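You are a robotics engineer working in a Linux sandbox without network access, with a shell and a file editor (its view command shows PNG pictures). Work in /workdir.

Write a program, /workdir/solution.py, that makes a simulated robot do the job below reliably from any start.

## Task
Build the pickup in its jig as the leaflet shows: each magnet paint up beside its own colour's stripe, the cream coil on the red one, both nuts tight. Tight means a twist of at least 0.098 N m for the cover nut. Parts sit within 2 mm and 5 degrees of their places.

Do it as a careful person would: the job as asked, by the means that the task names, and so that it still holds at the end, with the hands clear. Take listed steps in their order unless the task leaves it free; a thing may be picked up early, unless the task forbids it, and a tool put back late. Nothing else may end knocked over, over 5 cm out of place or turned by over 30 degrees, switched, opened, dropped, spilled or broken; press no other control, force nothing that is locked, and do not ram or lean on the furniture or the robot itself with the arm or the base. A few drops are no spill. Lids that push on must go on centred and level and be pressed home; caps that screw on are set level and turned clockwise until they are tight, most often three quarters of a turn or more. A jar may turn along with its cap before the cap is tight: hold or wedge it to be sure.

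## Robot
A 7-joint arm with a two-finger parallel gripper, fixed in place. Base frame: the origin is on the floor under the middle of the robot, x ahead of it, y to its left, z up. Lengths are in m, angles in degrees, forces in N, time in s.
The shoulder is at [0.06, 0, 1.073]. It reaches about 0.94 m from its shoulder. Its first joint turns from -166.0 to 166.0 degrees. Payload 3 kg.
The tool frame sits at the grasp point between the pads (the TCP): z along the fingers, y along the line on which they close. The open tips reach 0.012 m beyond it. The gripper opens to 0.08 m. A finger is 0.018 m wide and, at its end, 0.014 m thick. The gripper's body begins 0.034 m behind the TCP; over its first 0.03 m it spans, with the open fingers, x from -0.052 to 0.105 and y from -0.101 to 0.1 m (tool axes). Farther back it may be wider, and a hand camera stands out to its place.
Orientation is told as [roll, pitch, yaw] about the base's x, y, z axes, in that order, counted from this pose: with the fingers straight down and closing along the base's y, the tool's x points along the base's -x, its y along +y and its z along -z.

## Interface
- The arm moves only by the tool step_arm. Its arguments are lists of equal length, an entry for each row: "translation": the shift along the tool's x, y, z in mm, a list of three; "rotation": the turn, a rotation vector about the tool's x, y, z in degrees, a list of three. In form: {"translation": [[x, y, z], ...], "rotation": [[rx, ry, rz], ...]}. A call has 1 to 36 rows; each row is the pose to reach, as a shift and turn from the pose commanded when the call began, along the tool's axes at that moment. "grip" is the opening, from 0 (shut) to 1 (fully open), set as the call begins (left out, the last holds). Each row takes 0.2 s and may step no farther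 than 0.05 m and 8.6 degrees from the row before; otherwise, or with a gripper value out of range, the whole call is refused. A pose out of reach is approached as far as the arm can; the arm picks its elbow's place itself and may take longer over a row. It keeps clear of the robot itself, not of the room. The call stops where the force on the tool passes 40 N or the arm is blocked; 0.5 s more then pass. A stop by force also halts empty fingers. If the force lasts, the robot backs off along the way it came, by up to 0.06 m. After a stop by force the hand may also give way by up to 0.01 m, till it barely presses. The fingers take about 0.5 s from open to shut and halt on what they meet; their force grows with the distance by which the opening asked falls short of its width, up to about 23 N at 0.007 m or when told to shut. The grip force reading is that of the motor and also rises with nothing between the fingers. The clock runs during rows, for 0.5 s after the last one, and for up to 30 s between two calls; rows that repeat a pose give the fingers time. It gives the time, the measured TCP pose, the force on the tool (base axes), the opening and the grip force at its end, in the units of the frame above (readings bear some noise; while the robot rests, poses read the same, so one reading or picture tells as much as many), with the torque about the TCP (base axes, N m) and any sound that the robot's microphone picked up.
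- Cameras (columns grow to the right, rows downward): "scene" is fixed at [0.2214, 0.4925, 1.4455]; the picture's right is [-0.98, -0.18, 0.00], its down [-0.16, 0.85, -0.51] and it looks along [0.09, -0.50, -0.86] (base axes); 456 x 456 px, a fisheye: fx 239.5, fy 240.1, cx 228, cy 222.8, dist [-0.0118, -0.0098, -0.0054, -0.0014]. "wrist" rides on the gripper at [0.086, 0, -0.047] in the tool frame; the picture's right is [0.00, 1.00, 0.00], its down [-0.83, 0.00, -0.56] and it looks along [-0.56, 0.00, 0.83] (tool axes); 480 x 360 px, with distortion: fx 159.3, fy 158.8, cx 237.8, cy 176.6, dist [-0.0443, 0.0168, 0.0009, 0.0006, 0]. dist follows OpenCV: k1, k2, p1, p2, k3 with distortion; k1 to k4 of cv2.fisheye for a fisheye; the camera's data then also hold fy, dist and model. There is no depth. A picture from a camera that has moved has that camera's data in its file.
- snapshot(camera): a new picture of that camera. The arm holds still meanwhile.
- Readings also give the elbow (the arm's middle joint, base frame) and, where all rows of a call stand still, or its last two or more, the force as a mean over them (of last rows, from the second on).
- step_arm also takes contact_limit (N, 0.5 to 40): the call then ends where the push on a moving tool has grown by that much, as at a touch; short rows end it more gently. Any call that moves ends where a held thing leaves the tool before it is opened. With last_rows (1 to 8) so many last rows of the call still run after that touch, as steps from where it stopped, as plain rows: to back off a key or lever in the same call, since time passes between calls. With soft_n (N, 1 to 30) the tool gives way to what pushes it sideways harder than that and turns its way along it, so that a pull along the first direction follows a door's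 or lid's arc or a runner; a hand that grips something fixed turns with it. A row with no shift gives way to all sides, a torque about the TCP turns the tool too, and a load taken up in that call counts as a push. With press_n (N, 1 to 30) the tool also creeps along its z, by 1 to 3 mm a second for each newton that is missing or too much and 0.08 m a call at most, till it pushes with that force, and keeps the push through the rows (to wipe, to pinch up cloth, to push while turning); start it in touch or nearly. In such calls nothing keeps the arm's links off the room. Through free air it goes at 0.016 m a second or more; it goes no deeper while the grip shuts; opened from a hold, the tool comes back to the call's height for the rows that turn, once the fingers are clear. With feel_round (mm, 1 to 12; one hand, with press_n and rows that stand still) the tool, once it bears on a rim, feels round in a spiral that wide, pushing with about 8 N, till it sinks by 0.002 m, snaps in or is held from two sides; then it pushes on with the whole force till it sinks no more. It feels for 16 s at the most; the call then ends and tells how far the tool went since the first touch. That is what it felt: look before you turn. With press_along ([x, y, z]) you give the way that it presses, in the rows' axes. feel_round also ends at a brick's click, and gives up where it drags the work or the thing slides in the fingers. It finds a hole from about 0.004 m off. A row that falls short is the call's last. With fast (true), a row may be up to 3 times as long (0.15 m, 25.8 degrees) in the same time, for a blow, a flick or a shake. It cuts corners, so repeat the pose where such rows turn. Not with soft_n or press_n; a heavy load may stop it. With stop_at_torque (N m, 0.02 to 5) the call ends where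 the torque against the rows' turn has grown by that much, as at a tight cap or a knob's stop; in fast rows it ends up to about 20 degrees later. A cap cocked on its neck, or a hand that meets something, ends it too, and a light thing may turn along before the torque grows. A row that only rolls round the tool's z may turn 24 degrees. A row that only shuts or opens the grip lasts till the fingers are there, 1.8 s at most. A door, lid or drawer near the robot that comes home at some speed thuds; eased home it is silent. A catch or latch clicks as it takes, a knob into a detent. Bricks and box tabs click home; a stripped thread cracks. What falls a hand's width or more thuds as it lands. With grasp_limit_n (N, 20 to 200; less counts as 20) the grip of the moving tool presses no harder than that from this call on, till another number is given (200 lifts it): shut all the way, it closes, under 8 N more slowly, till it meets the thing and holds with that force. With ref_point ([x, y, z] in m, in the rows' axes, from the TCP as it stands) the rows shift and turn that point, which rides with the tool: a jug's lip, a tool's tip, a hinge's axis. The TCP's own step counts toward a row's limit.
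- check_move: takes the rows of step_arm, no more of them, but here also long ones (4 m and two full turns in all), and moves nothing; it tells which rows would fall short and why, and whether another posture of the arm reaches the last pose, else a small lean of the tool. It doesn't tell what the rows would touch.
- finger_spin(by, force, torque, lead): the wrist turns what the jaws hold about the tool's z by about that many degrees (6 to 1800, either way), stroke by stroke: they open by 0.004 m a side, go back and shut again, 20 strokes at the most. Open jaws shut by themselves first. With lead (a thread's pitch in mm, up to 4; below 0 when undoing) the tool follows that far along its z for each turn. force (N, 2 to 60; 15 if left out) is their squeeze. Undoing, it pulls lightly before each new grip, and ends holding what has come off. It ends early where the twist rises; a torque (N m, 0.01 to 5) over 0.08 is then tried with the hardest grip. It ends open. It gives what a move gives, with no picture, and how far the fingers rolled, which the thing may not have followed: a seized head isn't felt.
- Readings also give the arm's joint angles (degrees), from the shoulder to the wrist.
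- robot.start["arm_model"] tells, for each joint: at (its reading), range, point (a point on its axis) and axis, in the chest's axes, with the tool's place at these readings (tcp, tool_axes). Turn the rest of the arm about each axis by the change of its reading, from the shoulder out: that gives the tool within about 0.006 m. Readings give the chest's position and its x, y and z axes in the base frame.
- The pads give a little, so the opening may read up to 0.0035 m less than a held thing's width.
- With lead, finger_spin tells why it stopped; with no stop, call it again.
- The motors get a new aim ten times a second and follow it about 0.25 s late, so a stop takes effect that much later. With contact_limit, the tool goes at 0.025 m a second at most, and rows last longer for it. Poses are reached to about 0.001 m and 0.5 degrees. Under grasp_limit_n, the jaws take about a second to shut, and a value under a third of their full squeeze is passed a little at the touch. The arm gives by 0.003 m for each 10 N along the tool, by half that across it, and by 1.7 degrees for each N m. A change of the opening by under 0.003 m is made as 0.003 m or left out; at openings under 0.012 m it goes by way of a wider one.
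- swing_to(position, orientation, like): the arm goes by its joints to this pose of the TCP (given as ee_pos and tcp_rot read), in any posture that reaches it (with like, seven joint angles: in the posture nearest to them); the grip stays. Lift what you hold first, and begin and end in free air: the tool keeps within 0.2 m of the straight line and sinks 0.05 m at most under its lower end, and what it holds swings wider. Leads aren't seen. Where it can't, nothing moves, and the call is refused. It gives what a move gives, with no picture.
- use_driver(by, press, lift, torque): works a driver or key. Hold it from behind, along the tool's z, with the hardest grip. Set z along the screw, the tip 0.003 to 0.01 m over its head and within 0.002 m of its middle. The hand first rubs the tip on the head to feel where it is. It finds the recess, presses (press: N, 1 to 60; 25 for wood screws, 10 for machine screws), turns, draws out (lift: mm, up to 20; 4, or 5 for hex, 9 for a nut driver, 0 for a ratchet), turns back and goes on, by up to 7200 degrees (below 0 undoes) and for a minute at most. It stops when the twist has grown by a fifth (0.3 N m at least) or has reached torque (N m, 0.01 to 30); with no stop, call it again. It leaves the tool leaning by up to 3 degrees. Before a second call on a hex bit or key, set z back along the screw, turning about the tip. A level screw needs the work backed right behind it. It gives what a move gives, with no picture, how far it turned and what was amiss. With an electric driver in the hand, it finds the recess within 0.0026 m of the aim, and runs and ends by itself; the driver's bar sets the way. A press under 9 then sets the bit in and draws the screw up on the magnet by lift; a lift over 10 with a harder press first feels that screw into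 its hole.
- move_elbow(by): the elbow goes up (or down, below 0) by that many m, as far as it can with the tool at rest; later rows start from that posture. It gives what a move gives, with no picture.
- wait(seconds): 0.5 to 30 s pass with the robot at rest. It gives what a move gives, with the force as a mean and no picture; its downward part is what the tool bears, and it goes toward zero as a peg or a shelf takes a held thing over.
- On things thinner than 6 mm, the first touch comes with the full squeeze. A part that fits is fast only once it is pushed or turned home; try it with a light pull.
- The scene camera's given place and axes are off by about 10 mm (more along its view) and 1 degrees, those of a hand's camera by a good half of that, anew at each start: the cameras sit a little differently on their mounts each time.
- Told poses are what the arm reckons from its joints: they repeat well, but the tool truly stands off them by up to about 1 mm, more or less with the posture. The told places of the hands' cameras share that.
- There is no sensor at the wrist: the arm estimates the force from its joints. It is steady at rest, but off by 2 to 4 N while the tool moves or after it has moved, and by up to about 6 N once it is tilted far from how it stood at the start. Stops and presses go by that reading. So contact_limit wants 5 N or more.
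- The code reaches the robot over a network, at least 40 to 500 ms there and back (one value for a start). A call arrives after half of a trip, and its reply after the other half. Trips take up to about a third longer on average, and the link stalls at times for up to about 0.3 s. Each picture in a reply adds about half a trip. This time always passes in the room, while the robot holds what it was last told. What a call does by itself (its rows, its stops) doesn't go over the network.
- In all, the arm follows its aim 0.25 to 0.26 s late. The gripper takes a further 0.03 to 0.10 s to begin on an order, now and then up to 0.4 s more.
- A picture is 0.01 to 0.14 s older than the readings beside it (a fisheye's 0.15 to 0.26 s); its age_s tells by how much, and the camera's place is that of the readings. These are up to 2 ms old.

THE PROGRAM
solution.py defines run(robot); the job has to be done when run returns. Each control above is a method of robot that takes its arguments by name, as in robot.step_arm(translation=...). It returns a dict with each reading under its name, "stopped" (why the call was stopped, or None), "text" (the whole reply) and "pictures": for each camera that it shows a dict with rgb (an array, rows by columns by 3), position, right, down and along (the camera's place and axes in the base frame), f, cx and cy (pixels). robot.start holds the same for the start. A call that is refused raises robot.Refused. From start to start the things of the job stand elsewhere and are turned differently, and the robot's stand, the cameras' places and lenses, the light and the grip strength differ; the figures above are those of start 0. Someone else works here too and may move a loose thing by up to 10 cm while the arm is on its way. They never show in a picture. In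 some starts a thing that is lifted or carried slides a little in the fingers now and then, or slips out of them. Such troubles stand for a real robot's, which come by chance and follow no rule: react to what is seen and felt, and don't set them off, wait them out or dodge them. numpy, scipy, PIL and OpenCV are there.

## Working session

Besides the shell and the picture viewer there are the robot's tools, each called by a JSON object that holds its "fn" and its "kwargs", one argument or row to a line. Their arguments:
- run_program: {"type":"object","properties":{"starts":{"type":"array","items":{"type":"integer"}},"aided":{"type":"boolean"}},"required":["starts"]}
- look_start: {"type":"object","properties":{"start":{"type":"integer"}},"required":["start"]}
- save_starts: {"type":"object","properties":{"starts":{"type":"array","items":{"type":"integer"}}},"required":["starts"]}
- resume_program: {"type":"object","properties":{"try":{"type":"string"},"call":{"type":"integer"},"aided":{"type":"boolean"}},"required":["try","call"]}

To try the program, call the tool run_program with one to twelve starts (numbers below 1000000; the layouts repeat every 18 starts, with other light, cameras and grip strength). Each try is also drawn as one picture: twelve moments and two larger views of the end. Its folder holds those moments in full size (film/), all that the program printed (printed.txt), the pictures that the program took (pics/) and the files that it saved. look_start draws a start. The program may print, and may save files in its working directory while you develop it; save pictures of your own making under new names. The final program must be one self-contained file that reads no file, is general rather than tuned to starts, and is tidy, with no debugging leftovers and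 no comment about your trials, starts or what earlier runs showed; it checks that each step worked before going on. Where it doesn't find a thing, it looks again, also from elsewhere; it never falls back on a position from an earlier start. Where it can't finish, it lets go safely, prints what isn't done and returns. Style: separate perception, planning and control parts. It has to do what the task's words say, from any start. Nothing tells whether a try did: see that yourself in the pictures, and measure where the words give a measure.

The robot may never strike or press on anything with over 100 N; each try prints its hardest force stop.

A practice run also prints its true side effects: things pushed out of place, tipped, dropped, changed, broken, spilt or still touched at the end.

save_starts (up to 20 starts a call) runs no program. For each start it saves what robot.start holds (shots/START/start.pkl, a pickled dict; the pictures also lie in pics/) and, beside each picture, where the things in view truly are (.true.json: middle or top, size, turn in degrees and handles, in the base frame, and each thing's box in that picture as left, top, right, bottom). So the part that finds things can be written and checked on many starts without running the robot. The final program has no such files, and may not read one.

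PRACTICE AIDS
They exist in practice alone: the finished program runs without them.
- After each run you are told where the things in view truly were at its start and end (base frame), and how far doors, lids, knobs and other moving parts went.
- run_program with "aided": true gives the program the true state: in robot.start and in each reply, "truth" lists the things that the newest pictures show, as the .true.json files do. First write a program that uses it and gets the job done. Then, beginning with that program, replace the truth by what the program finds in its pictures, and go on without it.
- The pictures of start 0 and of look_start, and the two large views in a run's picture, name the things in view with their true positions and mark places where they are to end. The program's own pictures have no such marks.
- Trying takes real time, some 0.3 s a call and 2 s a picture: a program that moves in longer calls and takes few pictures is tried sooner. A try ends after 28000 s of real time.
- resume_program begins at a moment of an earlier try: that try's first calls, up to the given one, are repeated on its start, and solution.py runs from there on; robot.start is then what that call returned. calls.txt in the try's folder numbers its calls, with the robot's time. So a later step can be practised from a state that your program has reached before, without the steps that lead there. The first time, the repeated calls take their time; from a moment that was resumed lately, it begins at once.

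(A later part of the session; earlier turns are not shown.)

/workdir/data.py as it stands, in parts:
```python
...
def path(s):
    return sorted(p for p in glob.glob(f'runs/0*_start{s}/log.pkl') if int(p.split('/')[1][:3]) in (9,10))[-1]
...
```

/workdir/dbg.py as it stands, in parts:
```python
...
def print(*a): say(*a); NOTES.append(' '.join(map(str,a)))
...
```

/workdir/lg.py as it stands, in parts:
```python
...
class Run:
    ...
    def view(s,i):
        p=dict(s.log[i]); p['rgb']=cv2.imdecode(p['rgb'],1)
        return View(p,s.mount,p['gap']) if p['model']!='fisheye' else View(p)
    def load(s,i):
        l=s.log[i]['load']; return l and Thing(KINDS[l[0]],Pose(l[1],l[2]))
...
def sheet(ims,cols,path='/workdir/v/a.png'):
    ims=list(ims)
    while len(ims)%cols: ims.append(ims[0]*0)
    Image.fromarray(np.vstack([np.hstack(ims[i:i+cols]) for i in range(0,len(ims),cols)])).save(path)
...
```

```bash
cd /workdir; cat dbg.py lg.py ed.py bld.sh mk.sh t36.py; ls; ls runs | tail -20; cat runs/025_start6/trace.txt | head -120
```

```text
# ---------------- development only
import pickle, time, traceback, functools
LOG=[]; EVENTS=[]; STACK=[]
NAME={BASEPLATE:'baseplate',RED_MAGNET:'red magnet',BLUE_MAGNET:'blue magnet',CREAM_COIL:'cream coil',BLACK_COIL:'black coil',COVER:'pickup cover',REST:'magnet rest',HOLDER:'pole holder',NUT:'cover nut',POLE:'pole piece',LYING_POLE:'pole piece'}
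class Tap:
    def __init__(s,robot): s.r=robot; s.start=robot.start; s.Refused=robot.Refused; s.last=robot.start; s.n=0
    def __getattr__(s,name):
        f=getattr(s.r,name)
        def g(**kw):
            r=f(**kw)
            if name!='check_move': s.n+=1
            if name=='snapshot':
                p=dict(r['pictures'][kw['camera']]); j=JOB[0]
                ok,p['rgb']=cv2.imencode('.png',p['rgb'])
                p.update(tag='/'.join(STACK),truth=r.get('truth'),gap=s.last['finger_gap'],call=s.n,time=s.last['time_s'],aim=(j.arm.pose.p,j.arm.pose.R),load=j.load and (j.load.kind.name,j.load.pose.p,j.load.pose.R),step=len(j.built),joints=s.last['joint angles']); LOG.append(p)
                if j.load and p['truth']: inhand(j,View(r['pictures']['wrist'],j.arm.mount),p['truth'])
            elif 'ee_pos' in r:
                if 'left the tool' in (r['stopped'] or ''): NOTES.append('SLIP %s step %d'%(JOB[0].load and JOB[0].load.kind.name,len(JOB[0].built))); say('SLIP at',(JOB[0].jig.local(r['ee_pos'])*1000).round(),'from',(JOB[0].jig.local(s.last['ee_pos'])*1000).round(),'dt %.1f'%(r['time_s']-s.last['time_s']),'rows',len(kw['translation']))
                s.last=r
                extra=[l[:200] for l in r['text'].split('\n') if not l.startswith(('time_s','ee_pos','tcp_rot','ft_force','wrist_t','finger_gap','grip_f','joint a','elbow','chest','truth','stopped in row','joints allow','mean','ft_')) and l.strip()]
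                if r['stopped'] or extra: say('  !',name,(r['stopped'] or '')[:70],'F',r['ft_force'],'gap',r['finger_gap'],extra)
            return r
        return g
JOB=[None]
import builtins
TRACE=open('trace.txt','w')
def say(*a): builtins.print(f'[{TAP[0].n}|{len(LOG)-1}]'+' '*len(STACK),*a,file=TRACE,flush=True)
NOTES=[]
def print(*a): say(*a); NOTES.append(' '.join(map(str,a)))
TAP=[None]
def middle(pose,kind): return pose.at([0,0,kind.size[2]*MM/2])
def nearest(kind,p,truth):
    c=[t for t in truth or [] if t['name']==NAME[kind]]
    return min(c,key=lambda t:np.linalg.norm(np.array(t['centre'])-p)) if c else None
def inhand(j,view,truth):
    w=view.tool@j.load.pose; t=nearest(j.load.kind,middle(w,j.load.kind),truth)
    if t: say('  held',j.load.kind.name,(view.tool.R.T@(t['centre']-middle(w,j.load.kind))*1000).round(1),'tilt',t['tilt'],'vs',round(w.tilt),'' if j.load.kind.small else 'yaw %.0f'%wrap(t['yaw']-w.yaw))
def traced(cls,name):
    f=getattr(cls,name)
    @functools.wraps(f)
    def g(*a,**k):
        d=[x.kind.name+(str((JOB[0].jig.local(x.pose.p)*1000).round())+'b%.2f'%x.belief if isinstance(x,Thing) else str(x.at)) for x in a if isinstance(x,(Thing,Seat))]
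        if name not in('lower','inspect','take','withdraw','look','look_over_work','feel_top','wring'): say(name,*d)
        STACK.append(name)
        try: r=f(*a,**k)
        finally: STACK.pop()
        if name in('lower',): say(name,'off',((r.tool.p-a[1].p)*1000).round(2))
        if name in('feel_top','wring'): say(name,r)
        if name=='take': say('  gap',a[0].arm.gap,'grasp',(a[2].p*1000).round(1),'tilt',round(a[2].tilt))
        if name=='look_over_bench':
            j=a[0]; say([(t.kind.name[:5],*map(int,(j.jig.local(t.pose.p)*1000).round()),round(t.belief,2)) for t in j.survey.loose])
            EVENTS.append(('survey',len(LOG),j.survey.ground.astype(np.float32),j.survey.front,[(t.kind.name,t.pose.p,t.pose.R,t.belief) for t in j.survey.things]))
        if name=='measure_jig': j=a[0]; say('jig',j.jig.p,j.jig.yaw,j.arm.mount); EVENTS.append(('jig',j.arm.mount,j.jig.p,j.jig.yaw))
        return r
    setattr(cls,name,g)
for n in 'measure_jig look_over_bench inspect visit take pick set_down move_aside make_room slide fetch insert check recover withdraw look_over_work look_round feel_top'.split(): traced(Job,n)
for n in 'feel_in lower screw wring'.split(): traced(Arm,n)
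_recognise=recognise
def recognise(thing,views):
    pose,shown=_recognise(thing,views)
    t=nearest(thing.kind,middle(pose,thing.kind),LOG[-1]['truth'])
    say('  seen',thing.kind.name,len(views),'shown %.2f'%shown,'moved',((pose.p-thing.pose.p)[:2]*1000).round(1),'%.1f'%wrap(pose.yaw-thing.pose.yaw),*(('| true',((t['centre']-middle(pose,thing.kind))*1000).round(1),'' if thing.kind.round else round(wrap(t['yaw']-pose.yaw),1),'tilt',t['tilt']) if t else ()))
    EVENTS.append(('seen',len(LOG),len(views),thing.kind.name,thing.pose.p,thing.pose.R,pose.p,pose.R,shown,'/'.join(STACK),t))
    return pose,shown
def run(robot):
    np.set_printoptions(suppress=True, precision=4, linewidth=200)
    TAP[0]=Tap(robot); JOB[0]=Job(TAP[0])
    try: JOB[0].run()
    except Exception: traceback.print_exc(file=TRACE); NOTES.append('CRASH')
    finally:
        pickle.dump((LOG,EVENTS),open('log.pkl','wb'))
        from collections import Counter
        builtins.print([f'{v}x {k[:70]}' for k,v in Counter(NOTES).items()])
        builtins.print('END todo',len(JOB[0].todo),'calls',TAP[0].n,'pics',len(LOG),'t',TAP[0].last['time_s'])
import pickle,glob,sys,time
import numpy as np, cv2
from PIL import Image
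import m
from m import *
np.set_printoptions(suppress=True,precision=3,linewidth=200)
KINDS={k.name:k for k in vars(m).values() if isinstance(k,Kind)}
NAME={BASEPLATE:'baseplate',RED_MAGNET:'red magnet',BLUE_MAGNET:'blue magnet',CREAM_COIL:'cream coil',BLACK_COIL:'black coil',COVER:'pickup cover',REST:'magnet rest',HOLDER:'pole holder',NUT:'cover nut',POLE:'pole piece',LYING_POLE:'pole piece'}
class Run:
    def __init__(s,n,start=None):
        s.dir=sorted(glob.glob(f'/workdir/runs/{n:03d}_start{"*" if start is None else start}'))[0] if isinstance(n,int) else n
        s.log,s.ev=pickle.load(open(s.dir+'/log.pkl','rb'))
        j=[e for e in s.ev if e[0]=='jig']
        s.mount,s.jig=(j[-1][1],Pose.level(j[-1][2],j[-1][3])) if j else (np.zeros(7),None)
    def view(s,i):
        p=dict(s.log[i]); p['rgb']=cv2.imdecode(p['rgb'],1)
        return View(p,s.mount,p['gap']) if p['model']!='fisheye' else View(p)
    def load(s,i):
        l=s.log[i]['load']; return l and Thing(KINDS[l[0]],Pose(l[1],l[2]))
    def seen(s):
        for e in s.ev:
            if e[0]=='seen': yield dict(i=e[1]-1,n=e[2],kind=KINDS[e[3]],before=Pose(e[4],e[5]),pose=Pose(e[6],e[7]),shown=e[8],tag=e[9],truth=e[10])
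def crop(view,p,half=24,zoom=6,marks=(),gain=1.0,label=None):
    c=np.round(view.project(np.array(p))).astype(int)
    M=np.array([[zoom,0,zoom*(half-c[0])+zoom/2-.5],[0,zoom,zoom*(half-c[1])+zoom/2-.5]],float)
    im=cv2.warpAffine(np.clip(view.rgb*gain,0,255).astype(np.uint8),M,(2*half*zoom,)*2,flags=cv2.INTER_CUBIC)
    for pts,col in marks:
        for q in view.project(np.array(pts)).reshape(-1,2): cv2.circle(im,tuple(np.round(M[:,:2]@q+M[:,2]).astype(int)),1,col,-1)
    im=np.ascontiguousarray(im[::-1,::-1])
    if label is not None: cv2.putText(im,str(label),(3,14),0,0.45,(255,255,0),1)
    return im
def sheet(ims,cols,path='/workdir/v/a.png'):
    ims=list(ims)
    while len(ims)%cols: ims.append(ims[0]*0)
    Image.fromarray(np.vstack([np.hstack(ims[i:i+cols]) for i in range(0,len(ims),cols)])).save(path)
def survey_of(r,i,built=()):
    e=[e for e in r.ev if e[0]=='survey' and e[1]<=i+1][-1]
    S=Survey.__new__(Survey); S.sheet=Sheet(bench_frame(r.jig),0.51,0.30,1.5*MM); S.ground,S.front=e[2],e[3]
    S.things=[Thing(KINDS[n],Pose(p,R),b) for n,p,R,b in e[4]]
    S.built=[t for t in S.things if t.kind is not JIG and t.belief==1 and flat_distance(t.pose.p,r.jig.p)<0.07]
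    return S
def sub(p,*pairs):
    p='/workdir/'+(p if p=='dbg.py' else 'src/'+p); s=open(p).read()
    for a,b in zip(pairs[::2],pairs[1::2]):
        assert a in s,(p,a); s=s.replace(a,b)
    open(p,'w').write(s)
#!/bin/sh
cd /workdir; sh mk.sh; cat m.py dbg.py "$@" > solution.py
#!/bin/sh
cd /workdir; cat src/p[0-9]_*.py > m.py
from lg import *
for n,s in ((25,2),(25,6),(25,9),(25,4),(25,5)):
    r=Run(n,s); print('---',n,s)
    for e in r.seen():
        if e['tag']!='check': continue
        vs=[r.view(i) for i in range(e['i']-3,e['i']+1)]; t0=time.time()
        sh=[np.linalg.norm(anchor(v,r.jig))*1000 for v in vs]
        k=e['kind']; seat=[x for x in BUILD if x.kind is k][0]; place=r.jig@Pose.level(np.array(seat.at)*MM)
        out=studs_outline if k is BASEPLATE else k.outline
        p,met=fit_pose(vs,out,place,(3,3,3,3,3,3),(5,3,2,1.5)); d=place.inverse()@p
        p2,met2=fit_pose(vs,out,place,(3,3,0,0,0,3),(5,3,2,1.5)); d2=place.inverse()@p2
        print(k.name[:8],np.round(sh,1),(d.p*1000).round(2),Rotation.from_matrix(d.R).as_rotvec(degrees=True).round(1),round(met,2),'|',(d2.p*1000).round(2)[:2],round(d2.yaw,2),round(met2,2),'%.1fs'%(time.time()-t0))
    print([ (r.log[i]['step'],*(anchor(r.view(i),r.jig)*1000).round(1).tolist()) for i,p in enumerate(r.log) if p['tag']=='insert' and p['step'] in(0,1,4,15,16,17)])
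base.py
bld.sh
cal.pkl
cal1.py
crop.py
data.py
dbg.py
dims.py
ed.py
fk.py
geo.py
lg.py
lib0.py
m.py
mk.sh
o0.txt
o1.txt
old
old_p5.py
pics
recal.py
runs
sheet.py
shots
solution.py
src
src_v1
start0
t1.py
t10.py
t11.py
t12.py
t13.py
t14.py
t15.py
t16.py
t17.py
t18.py
t19.py
t2.py
t20.py
t21.py
t22.py
t23.py
t24.py
t3.py
t30.py
t31.py
t32.py
t33.py
t34.py
t35.py
t36.py
t37.py
t38.py
t4.py
t5.py
t6.py
t7.py
t8.py
t9.py
v
x1.npy
x3.npy
014_start30
015_start12
016_start0
017_start0
018_start0
019_start8
020_start0
020_start1
020_start4
020_start7
021_start1
022_start1
023_start1
024_start1
025_start2
025_start3
025_start4
025_start5
025_start6
025_start9
[0|-1] measure_jig
[26|12] jig [0.4938 0.4023 0.752 ] -44.984248052101094 [ 0.0022 -0.0033  0.0062  0.0019 -0.0001 -0.0008  0.0007]
[26|12] look_over_bench
[69|33] [('cover', 206, 9, -12, 2.06), ('basep', -35, -159, -12, 1.9), ('cream', 320, -129, -12, 1.99), ('black', 139, -144, -12, 1.9), ('red m', -201, 38, 2, 1.9), ('blue ', -200, 92, 2, 1.85), ('magne', -201, 65, -12, 1.0), ('nut', 96, 169, -12, 1.99), ('nut', 166, 89, -12, 1.85), ('pole ', 86, -69, -12, 2.5), ('pole ', -177, -177, -12, 2.48), ('pole ', 108, 51, -12, 2.45), ('pole ', 52, 88, -12, 2.43), ('pole ', 51, 138, -12, 2.42), ('pole ', 219, -151, -12, 2.39), ('pole ', -41, 138, -12, 2.36), ('pole ', -239, -13, -12, 2.31), ('pole ', 10, 14, 0, 1.85), ('pole ', 45, -17, 0, 1.78), ('pole ', -279, -102, 4, 1.15)]
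[69|33] move_aside pole piece[10. 14.  0.]b1.85
[69|33]  visit pole piece[10. 14.  0.]b1.85
[71|34]      seen pole piece 1 shown 0.78 moved [0.  0.1] 0.0 | true [ 0.2 -0.2  0. ]  tilt 0
[71|34]  pick pole piece[10. 14.  0.]b1.85
[73|35]       seen pole piece 2 shown 0.69 moved [-0.2 -0.1] 0.0 | true [ 0.4 -0.1  0. ]  tilt 0
[76|36]    lower off [ 0.63 -0.1   0.36]
[78|37]     gap 8.5 grasp [ 0.   0.  25.3] tilt 0
[79|37]  set_down
[81|38]     held pole piece [ 0.4 -0.7 -0.2] tilt 0 vs 0 
[83|39]      held pole piece [ 0.2 -0.2 -0.1] tilt 0 vs 0 
[83|39]   lower off [ 0.   -0.29  0.38]
[86|39] move_aside pole piece[ 45. -17.   0.]b1.78
[86|39]  visit pole piece[ 45. -17.   0.]b1.78
[88|40]      seen pole piece 1 shown 0.73 moved [0.5 0.5] 0.0 | true [-0.  -0.9  0. ]  tilt 0
[88|40]  pick pole piece[ 45. -16.   0.]b1.78
[90|41]       seen pole piece 2 shown 0.66 moved [ 0.  -0.1] 0.0 | true [-0.1 -0.8  0. ]  tilt 0
[93|42]    lower off [ 0.19 -0.03  0.37]
[95|43]     gap 8.200000000000001 grasp [ 0.   0.  25.3] tilt 0
[96|43]  set_down
[98|44]     held pole piece [ 0.6 -0.1 -0. ] tilt 0 vs 0 
[100|45]      held pole piece [ 0.2 -0.3 -0.1] tilt 0 vs 0 
[100|45]   lower off [0.48 0.56 0.38]
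[103|45] fetch baseplate(0, 0, 0)
[103|45]  visit baseplate[ -35. -159.  -12.]b1.90
[105|46]      seen baseplate 1 shown 0.94 moved [-0.5  0.1] -0.1 | true [-0.1 -0.8  0. ] -0.3 tilt 0
[105|46]  pick baseplate[ -36. -159.  -12.]b1.90
[107|47]       seen baseplate 2 shown 0.80 moved [ 0.  -0.1] 0.1 | true [-0.1 -0.7  0. ] -0.3 tilt 0
[110|48]    lower off [ 0.29  0.01 -0.36]
[112|49]     gap 52.6 grasp [-26.    0.   19.3] tilt 0
[113|49] insert baseplate(0, 0, 0)
[115|50]    held baseplate [0.6 1.2 0.1] tilt 0 vs 0 yaw -0
[117|51]     held baseplate [ 1.5  1.1 -0. ] tilt 0 vs 0 yaw -0
[117|51]  lower off [-0.12  0.44  0.4 ]
[120|51] check baseplate[0. 0. 0.]b1.00
[129|55]    seen baseplate 4 shown 0.52 moved [0.6 0.2] 0.8 | true [-0.4 -1.5  0. ] -0.8 tilt 0
[129|55] fetch red magnet(0, -12.8, 2)
[129|55]  visit red magnet[-201.   38.    2.]b1.90
[131|56]      seen red magnet 1 shown 0.99 moved [-0.1 -0. ] -0.1 | true [ 0.1 -1.1  0. ] 0.1 tilt 0
[131|56]  pick red magnet[-201.   38.    2.]b1.90
[133|57]       seen red magnet 2 shown 0.94 moved [-0. -0.] 0.0 | true [ 0.1 -1.   0. ] 0.1 tilt 0
[136|58]    lower off [ 0.2   0.11 -0.49]
[138|59]     gap 21.3 grasp [ 0.   0.  13.8] tilt 0
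[139|59] insert red magnet(0, -12.8, 2)
[141|60]    held red magnet [ 1.4  0.5 -0. ] tilt 0 vs 0 yaw 0
[142|60]     ! step_arm stopped in row 6: the force on the tool changed by as much as was aske F [0.5, 0.8, 4.1] gap 0.0213 []
[143|61]     held red magnet [ 1.8  0.7 -0.5] tilt 0 vs 0 yaw 0
[143|61]  lower off [ 0.72  0.45 12.  ]
[143|61] Setback: the red magnet stops 11 mm short of its seat
[143|61] recover
[145|61]  set_down
[147|62]     held red magnet [1.4 0.5 0.2] tilt 0 vs 0 yaw -0
[149|63]      held red magnet [1.1 1.  0. ] tilt 0 vs 0 yaw -0
[149|63]   lower off [0.63 0.48 0.54]
[152|63] look_over_bench
[199|84] [('cover', 206, 9, -12, 2.07), ('cream', 320, -129, -12, 1.95), ('black', 139, -144, -12, 1.91), ('red m', -13, -119, -12, 1.93), ('blue ', -201, 92, 2, 1.87), ('magne', -200, 65, -12, 1.65), ('nut', 96, 169, -12, 2.08), ('nut', 166, 88, -12, 1.92), ('pole ', 108, 51, -12, 2.51), ('pole ', 86, -69, -12, 2.5), ('pole ', -177, -177, -12, 2.49), ('pole ', 150, -58, -12, 2.49), ('pole ', 0, 105, -12, 2.48), ('pole ', 52, 88, -12, 2.41), ('pole ', 219, -151, -12, 2.41), ('pole ', 51, 138, -12, 2.37), ('pole ', -239, -13, -12, 2.34), ('pole ', -41, 138, -12, 2.34)]
[199|84] fetch red magnet(0, -12.8, 2)
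[199|84]  visit red magnet[ -13. -119.  -12.]b1.93
[201|85]      seen red magnet 1 shown 0.97 moved [-1.4  0.6] -0.0 | true [ 0.3 -1.2  0. ] -0.0 tilt 0
[201|85]  pick red magnet[ -15. -120.  -12.]b1.93
[203|86]       seen red magnet 2 shown 0.96 moved [0. 0.] -0.0 | true [ 0.3 -1.2  0. ] -0.0 tilt 0
[206|87]    lower off [-0.19  0.07 -0.05]
[208|88]     gap 21.3 grasp [ 0.   0.  13.8] tilt 0
[209|88] insert red magnet(0, -12.8, 2)
[211|89]    held red magnet [ 0.8  1.2 -0.2] tilt 0 vs 0 yaw 0
[213|90]     held red magnet [ 1.   1.1 -0.6] tilt 0 vs 0 yaw 0
[213|90]  lower off [-0.42  0.19  0.91]
[216|90] check red magnet[  0. -12.   2.]b1.00
[225|94]    seen red magnet 4 shown 0.69 moved [-1.1 -0.3] -0.2 | true [ 0.6 -1.   0. ] 0.5 tilt 0
[225|94] fetch blue magnet(0, 12.8, 2)
[225|94]  visit blue magnet[-201.   92.    2.]b1.87
[227|95]      seen blue magnet 1 shown 0.97 moved [0.1 0.2] -0.1 | true [ 0.1 -1.3  0. ] 0.1 tilt 0
[227|95]  pick blue magnet[-201.   92.    2.]b1.87
[229|96]       seen blue magnet 2 shown 0.90 moved [-0. -0.] 0.0 | true [ 0.1 -1.3  0. ] 0.1 tilt 0
[232|97]    lower off [0.28 0.1  0.08]
[234|98]     gap 21.3 grasp [ 0.   0.  14.8] tilt 0
[235|98] insert blue magnet(0, 12.8, 2)
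[237|99]    held blue magnet [ 1.5  1.  -0.1] tilt 0 vs 0 yaw 0
[238|99]     ! step_arm stopped in row 6: the force on the tool changed by as much as was aske F [-0.5, -0.8, -0.1] gap 0.0213 []
[239|100]     held blue magnet [1.5 1.3 0.1] tilt 0 vs 0 yaw 0
[239|100]  lower off [0.53 0.38 6.84]
[239|100] Setback: the blue magnet stops 7 mm short of its seat
[239|100] recover
[241|100]  set_down
[243|101]     held blue magnet [1.1 0.1 0.3] tilt 0 vs 0 yaw 0
[244|101]      ! step_arm stopped in row 7: the force on the tool changed by as much as was aske F [0.3, 1.3, 1.4] gap 0.0213 []
[245|102]      held blue magnet [1.2 0.6 0.4] tilt 0 vs 0 yaw 0
[245|102]   lower off [0.26 0.29 0.85]
[248|102] look_over_bench
[295|123] [('cover', 206, 9, -12, 2.06), ('cream', 320, -129, -12, 1.94), ('black', 139, -144, -12, 1.88), ('blue ', -15, -120, -12, 1.84), ('magne', -200, 65, -12, 1.79), ('nut', 96, 170, -12, 2.12), ('nut', 166, 89, -12, 1.94), ('pole ', 0, 105, -12, 2.55), ('pole ', 150, -60, -12, 2.54), ('pole ', 86, -69, -12, 2.53), ('pole ', 108, 51, -12, 2.47), ('pole ', 52, 90, -12, 2.45), ('pole ', -177, -176, -12, 2.44), ('pole ', -239, -13, -12, 2.4), ('pole ', 219, -151, -12, 2.4), ('pole ', 51, 138, -12, 2.39), ('pole ', -41, 138, -12, 2.39)]
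[295|123] fetch blue magnet(0, 12.8, 2)
[295|123]  visit blue magnet[ -15. -120.  -12.]b1.84
[297|124]      seen blue magnet 1 shown 0.97 moved [-0.6  0.2] -0.1 | true [ 0.8 -1.3  0. ] -0.0 tilt 0
[297|124]  pick blue magnet[ -15. -120.  -12.]b1.84
[299|125]       seen blue magnet 2 shown 0.95 moved [0.1 0. ] 0.0 | true [ 0.7 -1.4  0. ] -0.0 tilt 0
[302|126]    lower off [-0.46 -0.19  0.44]
[304|127]     gap 21.3 grasp [ 0.   0.  14.8] tilt 0
[305|127] insert blue magnet(0, 12.8, 2)
[307|128]    held blue magnet [ 1.2  0.9 -0.3] tilt 0 vs 0 yaw 0
[309|129]     held blue magnet [ 2.   0.9 -0.6] tilt 0 vs 0 yaw -0
[309|129]  lower off [-0.05  0.44  0.13]
[312|129] check blue magnet[ 0. 13.  2.]b1.00
[321|133]    seen blue magnet 4 shown 0.64 moved [-0.3  0.2] -0.7 | true [ 0.  -0.8  0. ] -0.1 tilt 0
[321|133] fetch black coil(0, 12.8, 8)
[321|133]  visit black coil[ 139. -144.  -12.]b1.88
[323|134]      seen black coil 1 shown 0.95 moved [0.1 0.2] 179.8 | true [-0.3 -0.9  0. ] 0.3 tilt 0
[323|134]  pick black coil[ 139. -143.  -12.]b1.88
[325|135]       seen black coil 2 shown 0.97 moved [0.1 0. ] 0.0 | true [-0.4 -0.9  0. ] 0.3 tilt 0
[328|136]    lower off [ 0.16 -0.19  0.21]
[330|137]     gap 21.8 grasp [ 0.   0.  19.3] tilt 0
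[331|137] insert black coil(0, 12.8, 8)
[333|138]    held black coil [0.1 0.4 0.6] tilt 0 vs 0 yaw 0
[334|138]     ! step_arm stopped in row 6: the force on the tool changed by as much as was aske F [-0.5, -0.1, -0.1] gap 0.0218 []
[335|139]     held black coil [0.4 1.3 0.6] tilt 0 vs 0 yaw 1
[335|139]  lower off [ 0.36 -0.46  5.07]
[335|139] Setback: the black coil stops 5 mm short of its seat
[335|139] recover
```

```bash
cd /workdir; ls start0/pics runs/025_start6 runs/025_start6/film | head -50; cat runs/025_start6/printed.txt | tail -20; python3 - <<'E'
import json
d=json.load(open('shots/0/pics/000_scene.true.json')) if __import__('os').path.exists('shots/0/pics/000_scene.true.json') else None
print(str(d)[:3000])
E
ls shots shots/0
```

```text
runs/025_start6:
calls.txt
film
film.png
log.pkl
pics
printed.txt
solution.py
trace.txt

runs/025_start6/film:
00_0s.png
01_42s.png
02_80s.png
03_165s.png
04_259s.png
05_363s.png
06_557s.png
07_731s.png
08_903s.png
09_1114s.png
10_1328s.png
11_1659s.png

start0/pics:
000_scene.json
000_scene.png
000_wrist.json
000_wrist.png
['1x Setback: the red magnet stops 11 mm short of its seat', '1x Setback: the blue magnet stops 7 mm short of its seat', '1x Setback: the black coil stops 5 mm short of its seat']
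END todo 0 calls 895 pics 331 t 1659.3
{'time_s': 0.0, 'things': [{'name': 'baseplate', 'centre': [0.312, 0.402, 0.758], 'size': [0.136, 0.053, 0.036], 'yaw': 144.0, 'tilt': 0, 'foot_top_z': [0.74, 0.776], 'box': [179, 294, 217, 331]}, {'name': 'red magnet', 'centre': [0.283, 0.62, 0.757], 'size': [0.096, 0.022, 0.006], 'yaw': -43.0, 'tilt': 0, 'foot_top_z': [0.754, 0.76], 'box': [178, 370, 206, 401]}, {'name': 'cream coil', 'centre': [0.411, 0.239, 0.747], 'size': [0.096, 0.023, 0.014], 'yaw': 138.0, 'tilt': 0, 'foot_top_z': [0.74, 0.754], 'box': [169, 244, 190, 270]}, {'name': 'blue magnet', 'centre': [0.32, 0.66, 0.757], 'size': [0.096, 0.022, 0.006], 'yaw': -43.0, 'tilt': 0, 'foot_top_z': [0.754, 0.76], 'box': [162, 379, 190, 411]}, {'name': 'black coil', 'centre': [0.494, 0.247, 0.747], 'size': [0.096, 0.023, 0.014], 'yaw': 145.0, 'tilt': 0, 'foot_top_z': [0.74, 0.754], 'box': [145, 241, 166, 266]}, {'name': 'pole piece', 'centre': [0.211, 0.412, 0.75], 'size': [0.01, 0.01, 0.02], 'yaw': -146.0, 'tilt': 0, 'foot_top_z': [0.74, 0.76]}, {'name': 'pole piece', 'centre': [0.178, 0.473, 0.75], 'size': [0.01, 0.01, 0.02], 'yaw': 177.0, 'tilt': 0, 'foot_top_z': [0.74, 0.76]}, {'name': 'pole piece', 'centre': [0.153, 0.457, 0.75], 'size': [0.01, 0.01, 0.02], 'yaw': -82.0, 'tilt': 0, 'foot_top_z': [0.74, 0.76]}, {'name': 'pole piece', 'centre': [0.1, 0.58, 0.75], 'size': [0.01, 0.01, 0.02], 'yaw': 120.0, 'tilt': 0, 'foot_top_z': [0.74, 0.76]}, {'name': 'pole piece', 'centre': [0.119, 0.517, 0.75], 'size': [0.01, 0.01, 0.02], 'yaw': 156.0, 'tilt': 0, 'foot_top_z': [0.74, 0.76]}, {'name': 'pole piece', 'centre': [0.343, 0.776, 0.75], 'size': [0.01, 0.01, 0.02], 'yaw': 97.0, 'tilt': 0, 'foot_top_z': [0.74, 0.76], 'box': [159, 422, 165, 428]}, {'name': 'pole piece', 'centre': [0.091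, 0.618, 0.75], 'size': [0.01, 0.01, 0.02], 'yaw': 150.0, 'tilt': 0, 'foot_top_z': [0.74, 0.76]}, {'name': 'pickup cover', 'centre': [0.572, 0.374, 0.748], 'size': [0.142, 0.058, 0.016], 'yaw': -9.0, 'tilt': 0, 'foot_top_z': [0.74, 0.756], 'box': [104, 268, 142, 299]}, {'name': 'pole holder', 'centre': [0.218, 0.557, 0.748], 'size': [0.17, 0.076, 0.016], 'yaw': -45.0, 'tilt': 0, 'foot_top_z': [0.74, 0.756], 'box': [190, 340, 250, 400]}]}
shots:
0
1
10
11
12
13
14
15
16
17
2
3
4
5
6
7
8
9

shots/0:
pics
start.pkl
```

View /workdir/runs/025_start6/film.png

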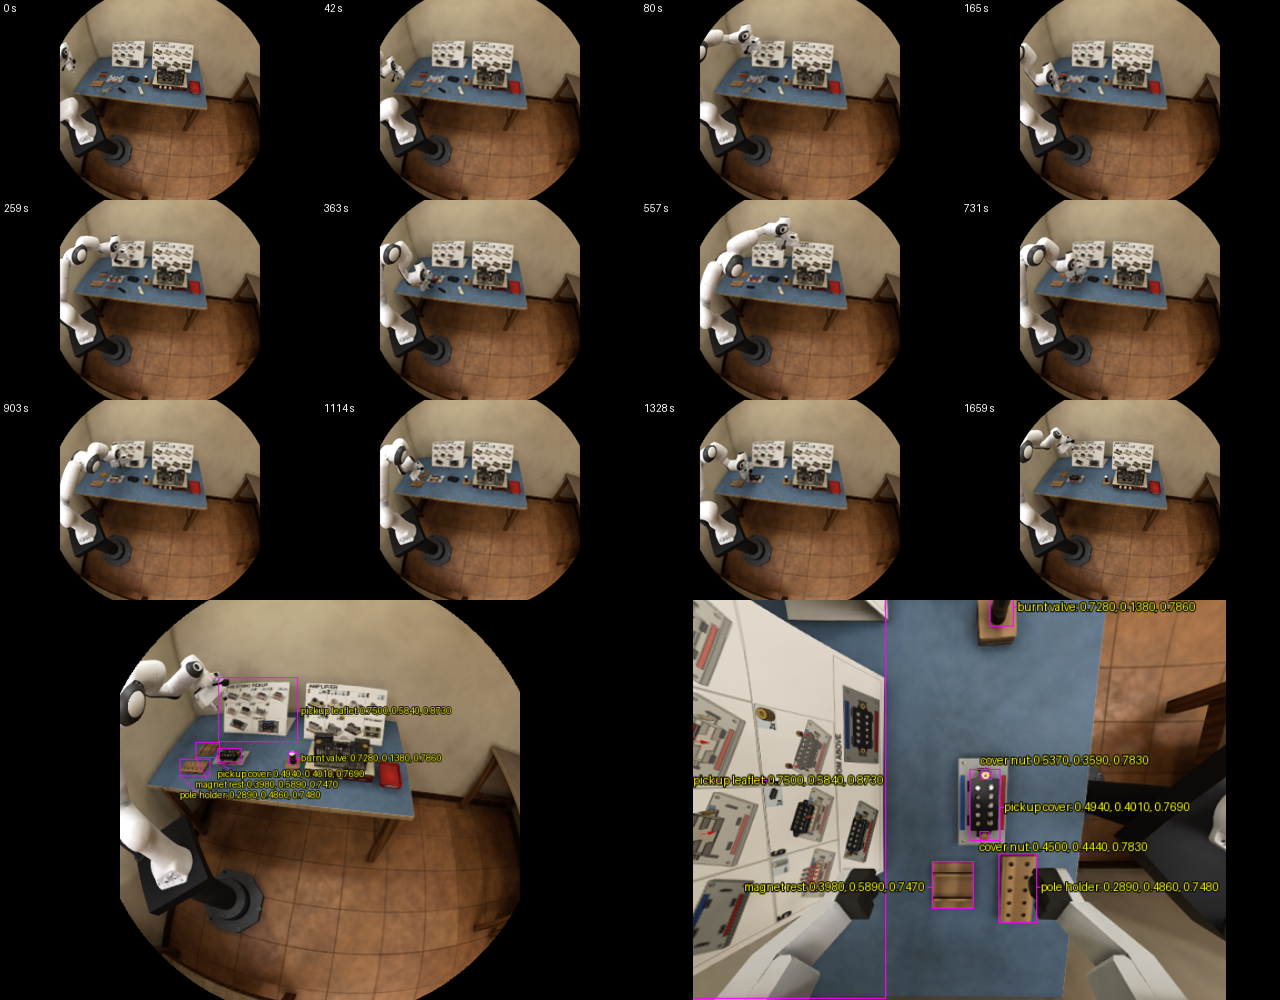

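```bash
cd /workdir; grep -h -A3 SLIP runs/02*/trace.txt | cut -c1-220; grep -l SLIP runs/02*/trace.txt; cat > t39.py <<'E'
from lg import *
r=Run(25,6)
idx=[i for i,p in enumerate(r.log) if p['tag']=='check/look_over_work']
vs=[r.view(i) for i in (idx[-4*9],idx[-4*9+2])]+[r.view(17),r.view(14)]
sheet([np.clip(v.rgb,0,255).astype(np.uint8) for v in vs],2)
E
python3 t39.py
```

```text
[501|194]   SLIP at [-285.  -21.   26.] from [-284.  -21.   14.] dt 1.9 rows 5
[501|194]     ! step_arm stopped in row 5: the held thing left the tool; the commanded pose is  F [0.9, 0.1, -2.3] gap 0.0 []
[501|194] Setback: stopped in row 5: the held thing left the tool; the commanded pose is now the measured one
[501|194] recover
runs/025_start2/trace.txt
```

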